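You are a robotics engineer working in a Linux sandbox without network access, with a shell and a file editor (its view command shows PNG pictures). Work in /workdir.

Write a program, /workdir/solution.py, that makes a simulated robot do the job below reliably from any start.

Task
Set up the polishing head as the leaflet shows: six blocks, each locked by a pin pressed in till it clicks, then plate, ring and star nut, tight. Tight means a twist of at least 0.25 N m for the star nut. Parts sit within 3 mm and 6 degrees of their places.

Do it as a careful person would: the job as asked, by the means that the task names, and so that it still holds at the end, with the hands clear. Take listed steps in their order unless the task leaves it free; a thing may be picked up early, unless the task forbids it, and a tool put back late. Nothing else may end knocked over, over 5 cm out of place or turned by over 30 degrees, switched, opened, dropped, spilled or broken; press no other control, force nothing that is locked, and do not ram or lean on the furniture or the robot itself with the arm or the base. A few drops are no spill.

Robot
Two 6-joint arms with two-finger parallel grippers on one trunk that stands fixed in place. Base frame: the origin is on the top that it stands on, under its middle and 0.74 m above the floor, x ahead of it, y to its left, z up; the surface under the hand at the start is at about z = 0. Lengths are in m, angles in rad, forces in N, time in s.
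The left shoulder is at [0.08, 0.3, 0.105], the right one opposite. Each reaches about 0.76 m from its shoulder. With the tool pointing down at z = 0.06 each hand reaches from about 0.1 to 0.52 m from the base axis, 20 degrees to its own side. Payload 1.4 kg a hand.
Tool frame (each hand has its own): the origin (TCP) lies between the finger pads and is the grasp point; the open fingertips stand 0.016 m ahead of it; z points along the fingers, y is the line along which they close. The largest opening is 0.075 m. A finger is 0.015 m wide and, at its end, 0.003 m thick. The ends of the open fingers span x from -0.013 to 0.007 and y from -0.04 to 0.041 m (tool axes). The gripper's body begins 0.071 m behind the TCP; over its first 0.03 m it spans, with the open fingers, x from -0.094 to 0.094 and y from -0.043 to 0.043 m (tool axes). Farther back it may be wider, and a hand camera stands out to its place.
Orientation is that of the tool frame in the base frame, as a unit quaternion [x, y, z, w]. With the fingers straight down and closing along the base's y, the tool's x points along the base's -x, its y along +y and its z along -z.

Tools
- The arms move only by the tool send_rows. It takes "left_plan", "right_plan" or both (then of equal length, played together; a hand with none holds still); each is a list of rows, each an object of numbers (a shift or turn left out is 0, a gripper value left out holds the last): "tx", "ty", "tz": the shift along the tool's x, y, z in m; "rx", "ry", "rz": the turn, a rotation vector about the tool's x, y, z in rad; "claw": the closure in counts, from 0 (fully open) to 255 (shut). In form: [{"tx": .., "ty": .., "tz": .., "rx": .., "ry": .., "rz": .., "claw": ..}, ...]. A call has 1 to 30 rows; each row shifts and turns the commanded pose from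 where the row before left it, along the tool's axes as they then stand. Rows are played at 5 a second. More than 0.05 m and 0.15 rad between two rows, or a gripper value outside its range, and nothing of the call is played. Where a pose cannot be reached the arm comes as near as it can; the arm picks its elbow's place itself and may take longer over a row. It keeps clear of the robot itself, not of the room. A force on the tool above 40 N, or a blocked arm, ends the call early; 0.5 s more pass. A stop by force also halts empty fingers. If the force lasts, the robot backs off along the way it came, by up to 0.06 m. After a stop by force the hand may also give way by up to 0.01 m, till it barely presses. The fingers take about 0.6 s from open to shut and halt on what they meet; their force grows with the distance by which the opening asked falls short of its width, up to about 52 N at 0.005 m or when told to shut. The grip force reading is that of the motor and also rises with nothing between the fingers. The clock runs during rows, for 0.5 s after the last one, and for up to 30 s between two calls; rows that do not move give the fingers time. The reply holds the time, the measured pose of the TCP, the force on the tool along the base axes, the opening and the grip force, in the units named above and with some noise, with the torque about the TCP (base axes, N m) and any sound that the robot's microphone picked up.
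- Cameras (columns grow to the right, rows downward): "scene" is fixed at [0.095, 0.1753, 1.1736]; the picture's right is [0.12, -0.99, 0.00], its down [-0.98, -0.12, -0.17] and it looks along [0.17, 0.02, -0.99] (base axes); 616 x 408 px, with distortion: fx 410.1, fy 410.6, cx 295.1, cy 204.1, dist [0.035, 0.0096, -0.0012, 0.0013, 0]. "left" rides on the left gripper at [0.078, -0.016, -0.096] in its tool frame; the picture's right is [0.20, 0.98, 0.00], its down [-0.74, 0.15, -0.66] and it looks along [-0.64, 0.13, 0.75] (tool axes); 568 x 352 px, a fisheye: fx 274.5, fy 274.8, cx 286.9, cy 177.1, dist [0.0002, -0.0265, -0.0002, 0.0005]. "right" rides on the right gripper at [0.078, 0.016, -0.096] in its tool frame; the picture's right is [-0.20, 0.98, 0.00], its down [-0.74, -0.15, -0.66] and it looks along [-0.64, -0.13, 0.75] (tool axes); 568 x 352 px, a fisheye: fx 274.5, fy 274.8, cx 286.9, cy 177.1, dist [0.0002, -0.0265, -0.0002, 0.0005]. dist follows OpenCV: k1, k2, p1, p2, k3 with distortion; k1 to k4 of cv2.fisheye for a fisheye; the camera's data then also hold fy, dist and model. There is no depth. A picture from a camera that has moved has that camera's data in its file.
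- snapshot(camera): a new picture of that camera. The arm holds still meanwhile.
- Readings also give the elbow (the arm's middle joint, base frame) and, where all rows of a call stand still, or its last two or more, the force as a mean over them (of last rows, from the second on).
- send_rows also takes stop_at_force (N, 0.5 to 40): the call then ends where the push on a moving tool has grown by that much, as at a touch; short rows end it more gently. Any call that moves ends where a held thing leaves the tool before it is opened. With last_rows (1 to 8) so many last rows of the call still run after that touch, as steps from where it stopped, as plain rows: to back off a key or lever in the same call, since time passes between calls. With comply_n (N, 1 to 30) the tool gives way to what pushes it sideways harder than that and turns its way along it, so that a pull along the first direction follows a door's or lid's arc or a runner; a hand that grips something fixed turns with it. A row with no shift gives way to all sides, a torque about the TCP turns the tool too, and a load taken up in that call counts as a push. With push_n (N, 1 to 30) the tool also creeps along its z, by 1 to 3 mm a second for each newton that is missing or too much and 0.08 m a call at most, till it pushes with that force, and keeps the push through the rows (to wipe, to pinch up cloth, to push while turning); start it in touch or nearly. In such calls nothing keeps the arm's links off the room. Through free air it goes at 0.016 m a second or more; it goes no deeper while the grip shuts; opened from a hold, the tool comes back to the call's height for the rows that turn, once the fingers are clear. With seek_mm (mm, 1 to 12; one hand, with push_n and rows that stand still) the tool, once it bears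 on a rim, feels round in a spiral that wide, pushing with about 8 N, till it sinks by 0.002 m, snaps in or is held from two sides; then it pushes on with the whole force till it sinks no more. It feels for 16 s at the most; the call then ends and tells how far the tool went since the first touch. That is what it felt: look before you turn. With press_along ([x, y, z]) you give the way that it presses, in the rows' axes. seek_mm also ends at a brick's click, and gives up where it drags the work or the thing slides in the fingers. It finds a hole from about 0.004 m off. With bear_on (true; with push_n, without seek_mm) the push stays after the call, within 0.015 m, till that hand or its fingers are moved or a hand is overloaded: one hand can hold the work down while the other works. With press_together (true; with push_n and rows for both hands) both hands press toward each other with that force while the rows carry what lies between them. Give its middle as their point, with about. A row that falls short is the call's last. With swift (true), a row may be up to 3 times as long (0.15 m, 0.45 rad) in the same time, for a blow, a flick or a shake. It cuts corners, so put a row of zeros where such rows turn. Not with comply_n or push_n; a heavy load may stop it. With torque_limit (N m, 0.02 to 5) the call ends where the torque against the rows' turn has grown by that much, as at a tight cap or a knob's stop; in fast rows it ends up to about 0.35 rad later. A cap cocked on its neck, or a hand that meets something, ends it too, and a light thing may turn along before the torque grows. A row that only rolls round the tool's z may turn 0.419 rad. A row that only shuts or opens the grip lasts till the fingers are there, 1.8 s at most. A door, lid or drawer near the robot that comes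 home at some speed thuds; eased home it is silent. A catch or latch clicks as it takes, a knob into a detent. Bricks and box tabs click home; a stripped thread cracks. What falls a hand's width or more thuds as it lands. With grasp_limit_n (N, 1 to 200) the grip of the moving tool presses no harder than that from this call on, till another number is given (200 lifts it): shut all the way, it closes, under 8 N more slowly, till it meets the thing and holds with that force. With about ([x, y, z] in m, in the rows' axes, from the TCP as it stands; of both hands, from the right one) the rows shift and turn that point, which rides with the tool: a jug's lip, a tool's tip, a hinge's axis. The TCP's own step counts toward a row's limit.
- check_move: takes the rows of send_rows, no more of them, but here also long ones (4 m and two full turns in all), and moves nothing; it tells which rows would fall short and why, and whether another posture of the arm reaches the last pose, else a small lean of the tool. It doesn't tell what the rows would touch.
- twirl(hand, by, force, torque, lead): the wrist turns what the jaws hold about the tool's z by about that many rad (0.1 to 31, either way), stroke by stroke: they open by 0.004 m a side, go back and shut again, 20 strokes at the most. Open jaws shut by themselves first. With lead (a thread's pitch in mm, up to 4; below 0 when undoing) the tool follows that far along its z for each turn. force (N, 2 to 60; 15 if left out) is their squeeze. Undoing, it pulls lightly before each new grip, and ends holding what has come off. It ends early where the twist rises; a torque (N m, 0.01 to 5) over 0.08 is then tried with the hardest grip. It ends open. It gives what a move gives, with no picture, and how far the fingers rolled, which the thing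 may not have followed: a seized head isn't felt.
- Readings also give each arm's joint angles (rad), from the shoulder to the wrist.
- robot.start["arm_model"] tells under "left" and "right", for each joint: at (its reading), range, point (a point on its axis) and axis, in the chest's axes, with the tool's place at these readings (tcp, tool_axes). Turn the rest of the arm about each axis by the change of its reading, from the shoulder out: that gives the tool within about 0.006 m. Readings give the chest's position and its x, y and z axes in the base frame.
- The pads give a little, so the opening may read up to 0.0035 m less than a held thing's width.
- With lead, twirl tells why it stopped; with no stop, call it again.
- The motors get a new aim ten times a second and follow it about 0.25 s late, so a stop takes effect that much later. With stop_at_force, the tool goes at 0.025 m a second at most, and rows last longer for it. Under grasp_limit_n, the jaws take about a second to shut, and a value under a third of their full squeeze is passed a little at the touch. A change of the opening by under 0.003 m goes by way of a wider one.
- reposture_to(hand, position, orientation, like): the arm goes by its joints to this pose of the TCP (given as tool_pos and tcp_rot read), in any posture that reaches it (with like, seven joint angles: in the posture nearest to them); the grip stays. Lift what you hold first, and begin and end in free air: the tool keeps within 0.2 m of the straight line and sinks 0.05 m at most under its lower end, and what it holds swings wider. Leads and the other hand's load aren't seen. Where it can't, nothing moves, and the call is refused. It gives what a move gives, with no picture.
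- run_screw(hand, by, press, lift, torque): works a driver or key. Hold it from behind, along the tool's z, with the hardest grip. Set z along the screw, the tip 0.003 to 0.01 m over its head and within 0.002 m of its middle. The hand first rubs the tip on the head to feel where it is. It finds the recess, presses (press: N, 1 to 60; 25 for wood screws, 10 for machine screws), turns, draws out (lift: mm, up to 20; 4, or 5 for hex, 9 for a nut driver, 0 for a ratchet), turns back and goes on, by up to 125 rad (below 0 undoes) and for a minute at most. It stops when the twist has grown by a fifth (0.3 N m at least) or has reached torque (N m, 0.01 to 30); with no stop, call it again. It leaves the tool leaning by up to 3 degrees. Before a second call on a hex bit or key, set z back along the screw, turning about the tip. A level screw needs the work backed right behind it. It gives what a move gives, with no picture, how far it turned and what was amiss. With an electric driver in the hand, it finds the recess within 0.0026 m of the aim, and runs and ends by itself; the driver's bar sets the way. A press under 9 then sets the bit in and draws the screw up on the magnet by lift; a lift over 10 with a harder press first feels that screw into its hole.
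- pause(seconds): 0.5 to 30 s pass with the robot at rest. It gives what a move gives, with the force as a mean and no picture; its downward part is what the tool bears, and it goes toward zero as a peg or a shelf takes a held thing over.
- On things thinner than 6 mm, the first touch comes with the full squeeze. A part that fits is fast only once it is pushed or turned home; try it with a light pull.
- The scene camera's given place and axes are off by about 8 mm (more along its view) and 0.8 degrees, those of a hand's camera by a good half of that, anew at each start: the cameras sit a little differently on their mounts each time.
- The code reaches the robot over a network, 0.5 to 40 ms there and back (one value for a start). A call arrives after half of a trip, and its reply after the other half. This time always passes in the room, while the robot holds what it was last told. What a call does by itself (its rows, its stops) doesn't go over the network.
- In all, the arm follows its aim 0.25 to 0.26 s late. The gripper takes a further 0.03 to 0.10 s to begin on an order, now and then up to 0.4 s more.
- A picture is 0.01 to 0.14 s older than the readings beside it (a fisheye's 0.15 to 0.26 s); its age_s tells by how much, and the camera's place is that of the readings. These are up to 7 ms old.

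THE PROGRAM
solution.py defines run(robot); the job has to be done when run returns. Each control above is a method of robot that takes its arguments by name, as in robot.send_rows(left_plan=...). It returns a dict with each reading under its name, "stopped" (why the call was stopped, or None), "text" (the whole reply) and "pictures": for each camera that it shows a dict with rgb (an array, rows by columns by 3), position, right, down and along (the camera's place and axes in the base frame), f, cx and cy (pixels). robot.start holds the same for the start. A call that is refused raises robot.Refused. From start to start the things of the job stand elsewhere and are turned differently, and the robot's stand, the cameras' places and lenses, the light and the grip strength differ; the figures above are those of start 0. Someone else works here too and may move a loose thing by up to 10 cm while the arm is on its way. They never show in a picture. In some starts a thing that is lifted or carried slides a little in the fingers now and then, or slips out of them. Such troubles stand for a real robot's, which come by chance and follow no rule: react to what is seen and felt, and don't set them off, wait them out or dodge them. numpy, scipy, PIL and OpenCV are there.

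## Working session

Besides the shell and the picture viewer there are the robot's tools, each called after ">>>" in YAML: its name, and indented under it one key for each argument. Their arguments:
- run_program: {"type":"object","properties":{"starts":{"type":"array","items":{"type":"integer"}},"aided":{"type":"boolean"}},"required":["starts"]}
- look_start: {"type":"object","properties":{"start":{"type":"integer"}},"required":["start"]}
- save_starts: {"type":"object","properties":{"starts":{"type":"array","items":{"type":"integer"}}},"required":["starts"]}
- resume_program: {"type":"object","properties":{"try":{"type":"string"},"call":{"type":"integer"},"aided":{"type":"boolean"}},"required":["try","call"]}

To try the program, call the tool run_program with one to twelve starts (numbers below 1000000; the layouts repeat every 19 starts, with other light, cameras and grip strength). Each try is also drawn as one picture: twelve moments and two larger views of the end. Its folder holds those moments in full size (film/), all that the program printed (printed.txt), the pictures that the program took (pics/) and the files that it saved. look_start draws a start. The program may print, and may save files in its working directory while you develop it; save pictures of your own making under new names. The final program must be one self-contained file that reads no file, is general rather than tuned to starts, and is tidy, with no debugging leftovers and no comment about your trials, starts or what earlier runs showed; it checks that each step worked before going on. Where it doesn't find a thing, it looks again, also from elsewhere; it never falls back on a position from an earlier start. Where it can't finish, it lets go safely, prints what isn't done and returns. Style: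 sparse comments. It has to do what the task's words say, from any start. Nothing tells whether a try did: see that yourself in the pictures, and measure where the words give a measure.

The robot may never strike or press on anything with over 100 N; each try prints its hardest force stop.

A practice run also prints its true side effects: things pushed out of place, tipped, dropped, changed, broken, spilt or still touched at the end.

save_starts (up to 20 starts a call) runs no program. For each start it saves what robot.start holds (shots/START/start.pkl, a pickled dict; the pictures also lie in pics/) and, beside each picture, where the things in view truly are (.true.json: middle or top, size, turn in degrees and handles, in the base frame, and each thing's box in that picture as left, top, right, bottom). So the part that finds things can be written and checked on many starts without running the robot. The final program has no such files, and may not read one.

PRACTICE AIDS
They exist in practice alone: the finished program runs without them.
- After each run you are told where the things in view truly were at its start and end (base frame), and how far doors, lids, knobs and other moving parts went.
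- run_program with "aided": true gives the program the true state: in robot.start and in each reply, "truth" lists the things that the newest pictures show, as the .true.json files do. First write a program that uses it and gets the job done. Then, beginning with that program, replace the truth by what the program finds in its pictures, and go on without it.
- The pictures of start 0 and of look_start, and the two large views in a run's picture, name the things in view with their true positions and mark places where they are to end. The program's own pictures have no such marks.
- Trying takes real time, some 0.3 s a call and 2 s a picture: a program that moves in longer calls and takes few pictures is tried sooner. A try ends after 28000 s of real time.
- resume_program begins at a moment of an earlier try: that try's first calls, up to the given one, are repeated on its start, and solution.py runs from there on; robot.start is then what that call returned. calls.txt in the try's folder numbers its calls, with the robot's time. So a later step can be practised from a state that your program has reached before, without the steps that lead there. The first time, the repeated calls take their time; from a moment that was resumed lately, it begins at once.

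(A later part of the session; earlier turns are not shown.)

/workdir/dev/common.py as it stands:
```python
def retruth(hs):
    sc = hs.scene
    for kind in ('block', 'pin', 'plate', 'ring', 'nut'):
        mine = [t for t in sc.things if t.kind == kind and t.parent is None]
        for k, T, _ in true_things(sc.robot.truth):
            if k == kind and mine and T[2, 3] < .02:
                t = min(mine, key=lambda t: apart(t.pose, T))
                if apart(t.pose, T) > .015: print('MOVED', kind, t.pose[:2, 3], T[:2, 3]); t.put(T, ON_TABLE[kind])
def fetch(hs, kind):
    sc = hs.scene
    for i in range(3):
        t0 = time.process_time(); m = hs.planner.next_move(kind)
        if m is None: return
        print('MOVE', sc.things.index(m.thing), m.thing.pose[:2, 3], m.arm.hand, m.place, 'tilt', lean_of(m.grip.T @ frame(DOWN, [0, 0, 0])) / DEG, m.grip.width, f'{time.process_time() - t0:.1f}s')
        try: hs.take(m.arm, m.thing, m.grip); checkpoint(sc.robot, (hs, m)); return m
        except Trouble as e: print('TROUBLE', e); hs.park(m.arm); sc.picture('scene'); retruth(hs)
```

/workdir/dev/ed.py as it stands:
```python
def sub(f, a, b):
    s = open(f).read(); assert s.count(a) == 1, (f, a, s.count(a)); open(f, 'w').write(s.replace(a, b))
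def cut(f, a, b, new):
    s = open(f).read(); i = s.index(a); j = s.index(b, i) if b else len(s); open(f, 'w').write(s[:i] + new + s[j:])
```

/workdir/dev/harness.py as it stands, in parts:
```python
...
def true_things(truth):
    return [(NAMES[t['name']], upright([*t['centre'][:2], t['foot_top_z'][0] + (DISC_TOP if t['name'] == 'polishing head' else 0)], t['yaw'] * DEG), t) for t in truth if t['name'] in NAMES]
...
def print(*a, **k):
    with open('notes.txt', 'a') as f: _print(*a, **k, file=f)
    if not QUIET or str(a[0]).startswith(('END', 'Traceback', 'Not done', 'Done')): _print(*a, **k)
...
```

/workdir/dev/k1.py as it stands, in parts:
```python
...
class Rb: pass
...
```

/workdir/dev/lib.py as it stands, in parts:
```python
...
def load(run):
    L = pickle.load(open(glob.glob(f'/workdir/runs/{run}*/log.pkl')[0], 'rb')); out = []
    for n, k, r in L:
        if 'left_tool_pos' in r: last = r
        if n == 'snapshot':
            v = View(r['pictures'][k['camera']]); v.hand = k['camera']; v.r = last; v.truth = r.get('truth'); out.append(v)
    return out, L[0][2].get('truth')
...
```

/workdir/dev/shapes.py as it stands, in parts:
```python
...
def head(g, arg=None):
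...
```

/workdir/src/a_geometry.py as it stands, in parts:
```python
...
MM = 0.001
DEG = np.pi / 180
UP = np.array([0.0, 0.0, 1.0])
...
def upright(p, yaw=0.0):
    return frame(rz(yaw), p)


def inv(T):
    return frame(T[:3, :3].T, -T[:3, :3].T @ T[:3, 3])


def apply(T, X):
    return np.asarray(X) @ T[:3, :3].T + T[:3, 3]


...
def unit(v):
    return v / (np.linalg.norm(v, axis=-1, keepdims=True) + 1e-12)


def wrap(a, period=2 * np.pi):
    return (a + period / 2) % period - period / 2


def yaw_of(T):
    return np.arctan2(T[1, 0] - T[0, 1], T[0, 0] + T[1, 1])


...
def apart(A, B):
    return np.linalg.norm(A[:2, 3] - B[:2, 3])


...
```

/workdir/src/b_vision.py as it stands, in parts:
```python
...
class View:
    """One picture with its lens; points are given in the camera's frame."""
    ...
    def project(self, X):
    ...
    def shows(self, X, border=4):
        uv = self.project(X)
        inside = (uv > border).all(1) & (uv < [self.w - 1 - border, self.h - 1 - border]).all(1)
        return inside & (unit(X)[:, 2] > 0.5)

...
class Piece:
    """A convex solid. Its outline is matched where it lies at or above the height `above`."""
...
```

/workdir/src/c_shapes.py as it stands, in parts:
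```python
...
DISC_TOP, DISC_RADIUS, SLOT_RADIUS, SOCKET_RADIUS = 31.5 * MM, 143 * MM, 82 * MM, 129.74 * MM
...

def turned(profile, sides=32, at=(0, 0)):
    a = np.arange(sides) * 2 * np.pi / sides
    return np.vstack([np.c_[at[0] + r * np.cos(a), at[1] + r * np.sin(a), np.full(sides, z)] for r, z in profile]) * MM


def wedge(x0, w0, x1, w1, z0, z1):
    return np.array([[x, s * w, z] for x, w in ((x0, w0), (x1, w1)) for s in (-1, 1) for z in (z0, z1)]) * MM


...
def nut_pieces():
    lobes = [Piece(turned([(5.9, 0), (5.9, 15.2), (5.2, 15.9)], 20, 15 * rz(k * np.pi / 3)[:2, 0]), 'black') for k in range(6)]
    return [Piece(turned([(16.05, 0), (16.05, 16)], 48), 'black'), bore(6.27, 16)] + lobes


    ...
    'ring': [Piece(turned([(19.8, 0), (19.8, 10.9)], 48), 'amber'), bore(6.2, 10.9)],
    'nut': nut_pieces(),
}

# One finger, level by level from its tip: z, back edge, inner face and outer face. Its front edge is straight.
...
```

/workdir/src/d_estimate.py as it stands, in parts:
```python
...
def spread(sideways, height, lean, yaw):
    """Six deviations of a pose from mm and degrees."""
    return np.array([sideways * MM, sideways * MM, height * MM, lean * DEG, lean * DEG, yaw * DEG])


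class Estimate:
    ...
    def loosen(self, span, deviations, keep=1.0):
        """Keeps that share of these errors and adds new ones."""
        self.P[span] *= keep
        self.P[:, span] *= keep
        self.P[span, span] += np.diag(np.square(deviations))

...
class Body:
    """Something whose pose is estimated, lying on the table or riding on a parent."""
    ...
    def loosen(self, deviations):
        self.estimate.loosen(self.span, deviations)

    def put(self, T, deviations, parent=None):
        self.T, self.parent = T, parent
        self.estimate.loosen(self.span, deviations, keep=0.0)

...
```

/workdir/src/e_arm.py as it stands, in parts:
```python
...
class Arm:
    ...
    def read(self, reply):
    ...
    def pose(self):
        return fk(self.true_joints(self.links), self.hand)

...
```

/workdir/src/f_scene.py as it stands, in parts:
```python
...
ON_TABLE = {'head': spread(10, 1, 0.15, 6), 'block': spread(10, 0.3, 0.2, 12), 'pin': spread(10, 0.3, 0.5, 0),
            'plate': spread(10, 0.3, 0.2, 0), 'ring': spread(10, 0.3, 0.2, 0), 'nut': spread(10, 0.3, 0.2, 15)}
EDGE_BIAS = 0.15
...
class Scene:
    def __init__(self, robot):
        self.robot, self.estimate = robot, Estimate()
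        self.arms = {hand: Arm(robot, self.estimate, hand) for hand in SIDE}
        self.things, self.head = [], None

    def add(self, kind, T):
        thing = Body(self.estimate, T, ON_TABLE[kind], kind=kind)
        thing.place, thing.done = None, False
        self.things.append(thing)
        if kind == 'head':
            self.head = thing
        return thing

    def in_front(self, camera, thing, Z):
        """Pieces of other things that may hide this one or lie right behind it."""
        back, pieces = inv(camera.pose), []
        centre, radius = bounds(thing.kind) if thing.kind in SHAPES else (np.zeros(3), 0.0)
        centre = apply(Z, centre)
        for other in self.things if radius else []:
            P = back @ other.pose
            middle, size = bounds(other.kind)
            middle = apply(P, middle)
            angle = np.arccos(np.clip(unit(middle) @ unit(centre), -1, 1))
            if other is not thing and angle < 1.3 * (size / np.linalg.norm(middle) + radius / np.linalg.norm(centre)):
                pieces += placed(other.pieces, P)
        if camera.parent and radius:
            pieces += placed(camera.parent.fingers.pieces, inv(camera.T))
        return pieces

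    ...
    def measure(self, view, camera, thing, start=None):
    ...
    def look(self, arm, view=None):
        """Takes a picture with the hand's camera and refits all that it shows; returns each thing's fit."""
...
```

View /workdir/v/a.png

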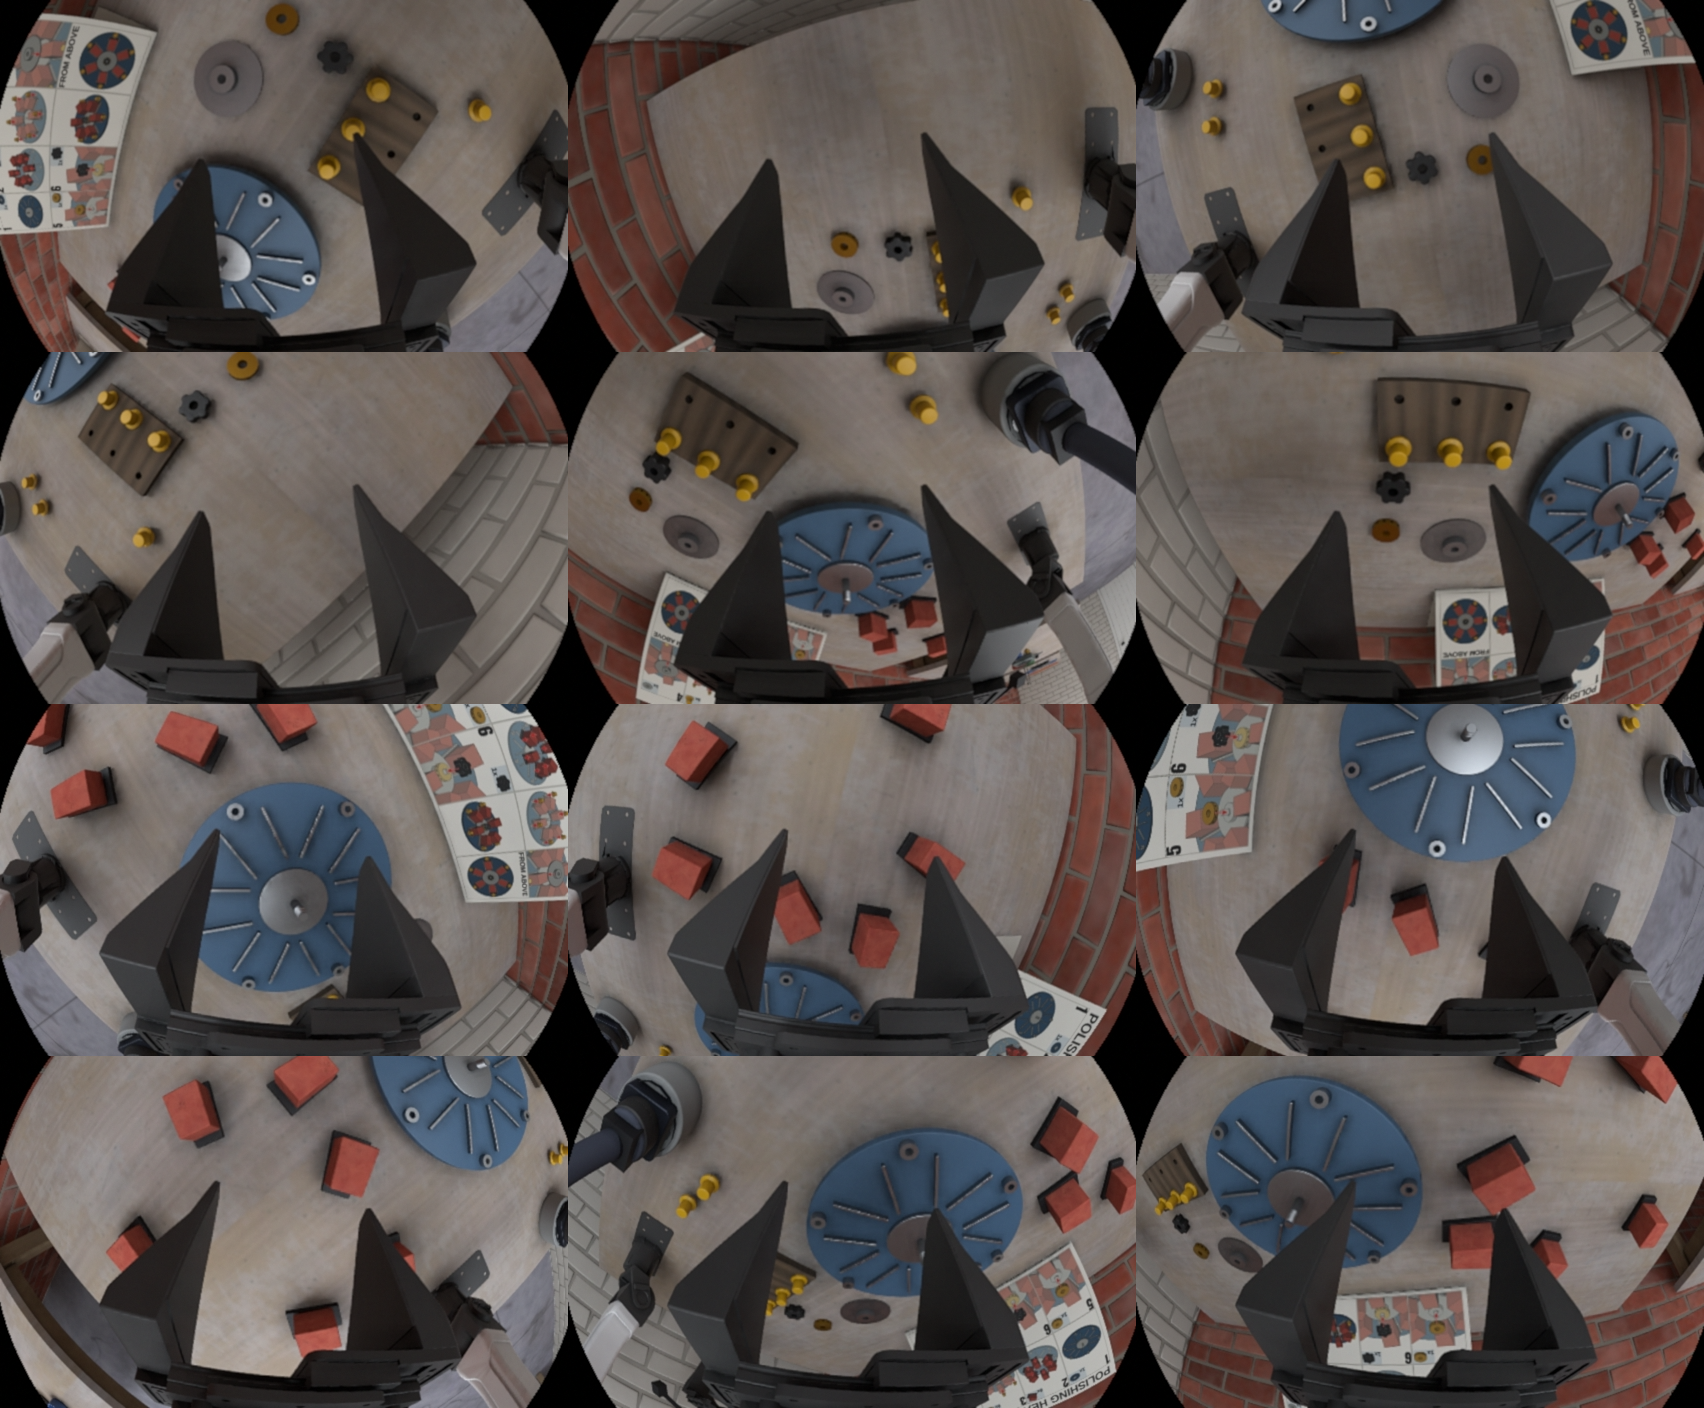

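```bash
cd /workdir; cat > src/h_find.py <<'E'
# ---------------------------------------------------------------- finding the things

WANTED = {'head': 1, 'holder': 1, 'block': 6, 'pin': 6, 'plate': 1, 'ring': 1, 'nut': 1}
# Height and radius of the patch that each kind shows from above (mm), and the turns to try (degrees).
PATCH = {'head': (31, 143, range(0, 60, 10)), 'holder': (14, 78, range(0, 180, 20)), 'block': (38, 32, range(0, 360, 30)),
         'pin': (18, 15, [0]), 'plate': (3, 51, [0]), 'ring': (8, 21, [0]), 'nut': (11, 21, (0, 20, 40))}
CELL = 2.5 * MM


def tinted(view, kind):
    """Which pixels have the colour of that kind, judged against the table's."""
    rgb = cv2.GaussianBlur(view.rgb, (0, 0), 0.8)
    plain = rgb[rgb.min(2) > 0.7 * rgb.max(2)]
    level = plain.sum(1)
    r, g, b = np.moveaxis(rgb / np.median(plain[level > 0.6 * np.percentile(level, 85)], 0), 2, 0)
    if kind == 'head':
        return b > 1.45 * r + 0.03
    if kind == 'block':
        return (r > 1.45 * g) & (g < 1.5 * b) & (r > 0.25)
    if kind == 'holder':
        return (r > 1.12 * b) & (g > b) & (g < 1.7 * b) & (r < 1.35 * g) & (g < 0.75)
    if kind == 'nut':
        return (g < 0.55) & (r < 1.25 * b) & (b < 1.6 * r)
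    return (g > 1.8 * b) & (r > g) & (r > 0.2)


def unexplained(scene, view, camera):
    """The pixels that show neither the fingers nor a part that is known."""
    mask, back = np.ones((view.h, view.w), np.uint8), inv(camera.pose)
    for thing in [camera.parent.fingers] + [thing for thing in scene.things if thing.kind not in ('head', 'holder')]:
        for piece in thing.pieces:
            X = apply(back @ thing.pose, piece.points)
            if (unit(X)[:, 2] > 0.1).all():
                cv2.fillConvexPoly(mask, cv2.convexHull(view.project(X).round().astype(np.int32)), 0)
    return cv2.erode(mask, np.ones((3, 3), np.uint8)) > 0


def hints(scene, view, camera, kind):
    """Places on the table at which the picture suggests a thing of that kind, the likeliest first."""
    height, radius = PATCH[kind][0] * MM, PATCH[kind][1] * MM
    eye = camera.pose[:3, 3]
    steps = np.arange(-0.42, 0.42, CELL)
    x, y = np.meshgrid(eye[0] + steps, eye[1] + steps)
    X = apply(inv(camera.pose), np.stack([x, y, np.full_like(x, height)], -1).reshape(-1, 3))
    uv = np.where(view.shows(X, 0)[:, None], view.project(X), -9).reshape(x.shape + (2,)).astype(np.float32)

    def flat(image):
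        return cv2.remap(image.astype(np.float32), uv[..., 0], uv[..., 1], cv2.INTER_LINEAR)

    def mean(image, kernel, weights=1.0):
        return cv2.filter2D(image, -1, (weights * kernel / kernel.sum()).astype(np.float32), borderType=cv2.BORDER_CONSTANT)

    free, n = unexplained(scene, view, camera), int(1.7 * radius / CELL)
    offset = (np.arange(-n, n + 1) + 1j * np.arange(-n, n + 1)[:, None]) * CELL / radius
    if kind == 'plate':
        grey = cv2.GaussianBlur(np.log(flat(view.rgb.sum(2)) + 30), (0, 0), 1.0)
        slope = cv2.Sobel(grey, -1, 1, 0) + 1j * cv2.Sobel(grey, -1, 0, 1)
        slope = slope ** 2 / (abs(slope) ** 2 + 0.1 ** 2) * (cv2.erode(flat(free), np.ones((5, 5))) > 0.9)
        rim, outward = abs(abs(offset) - 1) < 0.05, np.exp(2j * np.angle(offset))
        score = mean(slope.real.copy(), rim, outward.real) + mean(slope.imag.copy(), rim, outward.imag)
    else:
        patch = flat(tinted(view, kind) & free)
        score = mean(patch, abs(offset) < 1) - 0.7 * mean(patch, abs(abs(offset) - 1.5) < 0.2)
    from_arm = np.hypot(x - 0.06, abs(y) - 0.3)
    score[(from_arm < 0.06) | (from_arm > 0.7) | (np.hypot(x, y) < 0.065) | (x < -0.05)] = 0
    if kind != 'head':
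        score[np.hypot(x - scene.head.T[0, 3], y - scene.head.T[1, 3]) < DISC_RADIUS] = 0
    for _ in range(WANTED[kind] + 4):
        k = np.unravel_index(score.argmax(), score.shape)
        if score[k] < 0.35:
            return
        yield np.array([x[k], y[k], DISC_TOP * (kind == 'head')])
        score[np.hypot(x - x[k], y - y[k]) < 1.2 * radius] = 0


def recognise(scene, view, camera, kind, place):
    """The pose in the camera's frame of a thing of that kind near a place, if its outline is there."""
    probe, fits = scene.probe, []
    probe.kind = kind
    for turn in PATCH[kind][2]:
        probe.put(upright(place + scene.footing(kind, place) * UP, turn * DEG), ON_TABLE[kind] + spread(0, 1.5, 0.5, 0))
        fits.append(scene.fit(view, camera, probe))
    fit = max(fits, key=lambda fit: fit.good * fit.count * fit.share)
    fit.rivals = [other for other in fits if abs(yaw_of(inv(fit.T) @ other.T)) > 30 * DEG]  #DEV
    scene.tried = fit  #DEV
    if fit.good and fit.count >= 20 and fit.share > (0.55 if kind == 'head' else 0.72):
        return fit.T


def search(scene, view, camera, kind):
    """Adds to the scene the missing things of that kind that the picture shows."""
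    for place in hints(scene, view, camera, kind) if scene.lacks(kind) else []:
        Z = recognise(scene, view, camera, kind, place)
        if Z is not None:
            T = camera.pose @ Z
            if all(apart(T, thing.pose) > 0.02 for thing in scene.things if thing.kind != 'holder' and kind != 'holder'):
                thing = scene.add(kind, upright([T[0, 3], T[1, 3], place[2]], yaw_of(T)))
                thing.loosen(spread(30, 0, 0, 0))
                scene.measure(view, camera, thing, Z)
        if not scene.lacks(kind):
            return
E
python3 - <<'E'
exec(open('/workdir/dev/ed.py').read())
f='/workdir/src/f_scene.py'
sub(f,"'nut': spread(10, 0.3, 0.2, 15)}","'nut': spread(10, 0.3, 0.2, 15),\n            'holder': spread(12, 0.3, 0.2, 10)}")
sub(f,"        self.things, self.head = [], None\n","        self.things, self.head = [], None\n        self.probe = Body(self.estimate, np.eye(4), np.zeros(6))\n")
sub(f,"""            self.head = thing
        return thing
""",'''            self.head = thing
        for pin in self.loose('pin'):
            foot = self.footing('pin', pin.T[:3, 3])
            if abs(pin.T[2, 3] - foot) > 2 * MM:
                pin.put(upright([*pin.T[:2, 3], foot]), ON_TABLE['pin'])
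        return thing

    def loose(self, kind=None):
        return [thing for thing in self.things if thing.parent is None and thing is not self.head and kind in (None, thing.kind)]

    def lacks(self, kind):
        return sum(thing.kind == kind for thing in self.things) < WANTED[kind]

    def footing(self, kind, place):
        """How high over the table a thing stands there: a pin may be in its holder."""
        held = any((abs(apply(inv(holder.T), place)[:2]) < HOLDER_HALF).all() for holder in self.loose('holder'))
        return PIN_IN_HOLDER if kind == 'pin' and held else 0.0
''')
f='/workdir/src/c_shapes.py'
sub(f,"    'nut': nut_pieces(),\n","    'nut': nut_pieces(),\n    'holder': [Piece(wedge(-75, 46, 75, 46, 0, 14), 'black')],\n")
sub(f,"\n\n\ndef turned","\nHOLDER_HALF, PIN_IN_HOLDER = np.array([75, 46]) * MM, 4.7 * MM\n\n\ndef turned")
E
cd dev; cat > d1.py <<'E'
from k1 import *
LAY=pickle.load(open('lay.pkl','rb'))
def setup(s):
    st,out=pickle.load(open(f'/workdir/runs/030_start{s}/survey.pkl','rb')); rb=Rb(); rb.start=st; rb.n=0; Scene.look=_look
    tr=true_things(LAY[s]); hold=[t for o in out[1:] for t in o[5] if 'holder' in t['name']]+[t for t in LAY[s] if 'holder' in t['name']]
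    if hold: tr.append(('holder',upright([*hold[0]['centre'][:2],0],hold[0]['yaw']*DEG),hold[0]))
    return rb,out,tr
def at(sc,o): a=sc.arms[o[1]]; a.read(o[3]); a.command=o[2]; return a,View(o[4])
PER={'head':60,'holder':180,'block':360,'nut':60}
def err(tr,kind,T):
    k,P,_=min((t for t in tr if t[0]==kind),key=lambda t:apart(t[1],T)); return apart(P,T)/MM, abs(wrap(yaw_of(T)-yaw_of(P),PER[kind]*DEG))/DEG if kind in PER else 0
if __name__=='__main__':
  R=[]
  for s in map(int,sys.argv[1:]):
    rb,out,tr=setup(s); sc=Scene(rb); sc.add('head',tr[0][1]); t0=time.time()
    for i,o in enumerate(out):
        if o[0]=='head': sc.look(*at(sc,o))
    for i,o in enumerate(out):
        if o[0]!='survey': continue
        a,v=at(sc,o); sc.look(a,v)
        for kind in list(WANTED)[1:]:
            for p in hints(sc,v,a.camera,kind):
                Z=recognise(sc,v,a.camera,kind,p); f=sc.tried; e=err(tr,kind,a.camera.pose@f.T)
                R.append((s,i,kind,*e,f.share,f.count,f.good,Z is not None,max([r.count*r.share for r in f.rivals]+[0]),p,np.linalg.norm(f.T[:3,3])))
    print(s,time.time()-t0,flush=True)
  pickle.dump(R,open(f'/tmp/d1_{sys.argv[1]}.pkl','wb'))
E
cat > d2.py <<'E'
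from lib import *
R=[r for f in glob.glob('/tmp/d1_*.pkl') for r in pickle.load(open(f,'rb'))]
for kind in list(WANTED)[1:]:
    X=[r for r in R if r[2]==kind]; ok=[r for r in X if r[3]<25 and r[4]<12]; bad=[r for r in X if not(r[3]<25 and r[4]<12)]
    print(kind,'hints',len(X),'right',len(ok),'accepted',sum(r[8] for r in ok),'share pct',np.percentile([r[5] for r in ok],[10,25,50,90]) if ok else '','err',np.percentile([r[3] for r in ok if r[8]],[50,95]) if ok else '')
    for r in sorted([r for r in bad if r[8]],key=lambda r:-r[5])[:8]: print('   FALSE',r[0],r[1],f'd{r[3]:.0f} yaw{r[4]:.0f} sh{r[5]:.2f} n{r[6]} rival{r[9]/(r[5]*r[6]):.2f} dist{r[11]:.2f}',r[10][:2])
    print('   false accepted',sum(r[8] for r in bad))
E
rm -f /tmp/d1_*; (OMP_NUM_THREADS=1 python3 d1.py 1 2 4 & OMP_NUM_THREADS=1 python3 d1.py 5 7 9; wait); python3 d2.py
```

```text
holder hints 0 right 0 accepted 0 share pct  err 
   false accepted 0
block hints 0 right 0 accepted 0 share pct  err 
   false accepted 0
pin hints 0 right 0 accepted 0 share pct  err 
   false accepted 0
plate hints 0 right 0 accepted 0 share pct  err 
   false accepted 0
ring hints 0 right 0 accepted 0 share pct  err 
   false accepted 0
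nut hints 0 right 0 accepted 0 share pct  err 
   false accepted 0Traceback (most recent call last):
  File "/workdir/dev/d1.py", line 15, in <module>
    rb,out,tr=setup(s); sc=Scene(rb); sc.add('head',tr[0][1]); t0=time.time()
              ~~~~~^^^
  File "/workdir/dev/d1.py", line 4, in setup
    st,out=pickle.load(open(f'/workdir/runs/030_start{s}/survey.pkl','rb')); rb=Rb(); rb.start=st; rb.n=0; Scene.look=_look
                                                                                                                      ^^^^^
NameError: name '_look' is not defined. Did you mean: 'look_'?
Traceback (most recent call last):
  File "/workdir/dev/d1.py", line 15, in <module>
    rb,out,tr=setup(s); sc=Scene(rb); sc.add('head',tr[0][1]); t0=time.time()
              ~~~~~^^^
  File "/workdir/dev/d1.py", line 4, in setup
    st,out=pickle.load(open(f'/workdir/runs/030_start{s}/survey.pkl','rb')); rb=Rb(); rb.start=st; rb.n=0; Scene.look=_look
                                                                                                                      ^^^^^
NameError: name '_look' is not defined. Did you mean: 'look_'?
```

```bash
cd /workdir; ls; wc -l src/*.py; cat build.py; cat dev/d1.py; cat dev/d2.py; cat dev/k1.py
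```

```text
build.py
dev
pics
runs
shots
solution.py
src
start0
v
  162 src/a_geometry.py
  203 src/b_vision.py
   99 src/c_shapes.py
   76 src/d_estimate.py
  203 src/e_arm.py
  147 src/f_scene.py
  266 src/g_plan.py
  101 src/h_find.py
  126 src/i_job.py
  150 src/j_fit.py
 1533 total
import sys, glob
src = ''.join(open(f).read().rstrip('\n') + '\n\n\n' for f in sorted(glob.glob('/workdir/src/[a-z]_*.py')))
src = ''.join(l for l in src.splitlines(True) if '#DEV' not in l or (len(sys.argv) > 1 and 'self.last' not in l)).rstrip('\n') + '\n'
if len(sys.argv) > 1:
    resume = None
    if len(sys.argv) > 2: resume = (glob.glob(f'/workdir/runs/{sys.argv[2]}*')[0] + f'/state_{sys.argv[3]}.pkl', int(sys.argv[3]))
    src += f'\nRESUME = {resume!r}\n' + open('/workdir/dev/harness.py').read() + open('/workdir/dev/common.py').read() + open(f'/workdir/dev/{sys.argv[1]}.py').read()
compile(src, 's', 'exec'); open('/workdir/solution.py', 'w').write(src); print(len(src.splitlines()), 'lines')
from k1 import *
LAY=pickle.load(open('lay.pkl','rb'))
def setup(s):
    st,out=pickle.load(open(f'/workdir/runs/030_start{s}/survey.pkl','rb')); rb=Rb(); rb.start=st; rb.n=0; Scene.look=_look
    tr=true_things(LAY[s]); hold=[t for o in out[1:] for t in o[5] if 'holder' in t['name']]+[t for t in LAY[s] if 'holder' in t['name']]
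    if hold: tr.append(('holder',upright([*hold[0]['centre'][:2],0],hold[0]['yaw']*DEG),hold[0]))
    return rb,out,tr
def at(sc,o): a=sc.arms[o[1]]; a.read(o[3]); a.command=o[2]; return a,View(o[4])
PER={'head':60,'holder':180,'block':360,'nut':60}
def err(tr,kind,T):
    k,P,_=min((t for t in tr if t[0]==kind),key=lambda t:apart(t[1],T)); return apart(P,T)/MM, abs(wrap(yaw_of(T)-yaw_of(P),PER[kind]*DEG))/DEG if kind in PER else 0
if __name__=='__main__':
  R=[]
  for s in map(int,sys.argv[1:]):
    rb,out,tr=setup(s); sc=Scene(rb); sc.add('head',tr[0][1]); t0=time.time()
    for i,o in enumerate(out):
        if o[0]=='head': sc.look(*at(sc,o))
    for i,o in enumerate(out):
        if o[0]!='survey': continue
        a,v=at(sc,o); sc.look(a,v)
        for kind in list(WANTED)[1:]:
            for p in hints(sc,v,a.camera,kind):
                Z=recognise(sc,v,a.camera,kind,p); f=sc.tried; e=err(tr,kind,a.camera.pose@f.T)
                R.append((s,i,kind,*e,f.share,f.count,f.good,Z is not None,max([r.count*r.share for r in f.rivals]+[0]),p,np.linalg.norm(f.T[:3,3])))
    print(s,time.time()-t0,flush=True)
  pickle.dump(R,open(f'/tmp/d1_{sys.argv[1]}.pkl','wb'))
from lib import *
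R=[r for f in glob.glob('/tmp/d1_*.pkl') for r in pickle.load(open(f,'rb'))]
for kind in list(WANTED)[1:]:
    X=[r for r in R if r[2]==kind]; ok=[r for r in X if r[3]<25 and r[4]<12]; bad=[r for r in X if not(r[3]<25 and r[4]<12)]
    print(kind,'hints',len(X),'right',len(ok),'accepted',sum(r[8] for r in ok),'share pct',np.percentile([r[5] for r in ok],[10,25,50,90]) if ok else '','err',np.percentile([r[3] for r in ok if r[8]],[50,95]) if ok else '')
    for r in sorted([r for r in bad if r[8]],key=lambda r:-r[5])[:8]: print('   FALSE',r[0],r[1],f'd{r[3]:.0f} yaw{r[4]:.0f} sh{r[5]:.2f} n{r[6]} rival{r[9]/(r[5]*r[6]):.2f} dist{r[11]:.2f}',r[10][:2])
    print('   false accepted',sum(r[8] for r in bad))
from lib import *
import copy
class Rb: pass
RESUME=None; exec(open('harness.py').read()); print=_print
def rawlog(run): return pickle.load(open(glob.glob(f'/workdir/runs/{run}*/log.pkl')[0], 'rb'))
def pic(r,c): p=dict(r['pictures'][c]); p['rgb']=cv2.imdecode(p['rgb'],1); return p
def qof(r,h):
    a,s=r[h+'_joint angles'],SIDE[h]; return np.array([-s*a[0],a[1],a[3],a[4],s*(a[5]-np.pi/2),s*a[6]])
if __name__=='__main__':
    hs=restore(None,'/workdir/runs/013_start0/state_24.pkl'); hs2=restore(None,'/workdir/runs/014_start0/state_274.pkl'); sc=hs.scene; L=sc.arms['left']
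    log=rawlog('014'); cmd=fk(L.command,'left'); out=[]; n=24; held=False; moves=[]
    for name,kw,r in log[1:]:
        n+=1
        if name=='send_rows' and 'left_plan' in kw:
            path=[]
            for row in kw['left_plan']: cmd=cmd@twist(np.array([row.get(k,0) for k in ('tx','ty','tz','rx','ry','rz')])); path.append(ik(cmd,'left'))
            q0=L.q; L.read(r); L.command=ik(cmd,'left'); moves.append(dict(q0=q0,q=L.q,path=np.array(path),held=held,F=L.force))
        if n==274: held=True
        if name=='snapshot':
            p=pic(r,'left'); v=View(p); cam=L.camera.pose; Z=inv(cam)@sc.head.pose
            others=[(pc,inv(cam)@t.pose) for t in sc.things if t.kind=='block' for pc in t.pieces]+placed(L.fingers.pieces,inv(L.camera.T))
            if held: others+=placed(SHAPES['block'],inv(L.camera.T)@hs2.scene.arms['left'].held.T)
            f=fit_pose(v,SHAPES['head'],Z,spread(8,8,2,2),others,(16,10,6,3,2,2))
            out.append(dict(n=n,q=L.q,cmd=L.command,Z=f.T,info=f.info,share=f.share,count=f.count,held=held,given=v.given,read=reading(L.reply,'left'),age=p.get('age_s'),mv=len(moves)-1))
    pickle.dump((out,moves,L.camera.T,sc.head.pose),open('k1.pkl','wb'))
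    print(np.array([o['share'] for o in out]), [o['count'] for o in out])
    M=[inv(o['read'])@o['given'] for o in out]; D=np.array([vec(untwist(inv(M[0])@m)) for m in M]); print(D.std(0),abs(D).max(0)); print([o['age'] for o in out][:10])
```

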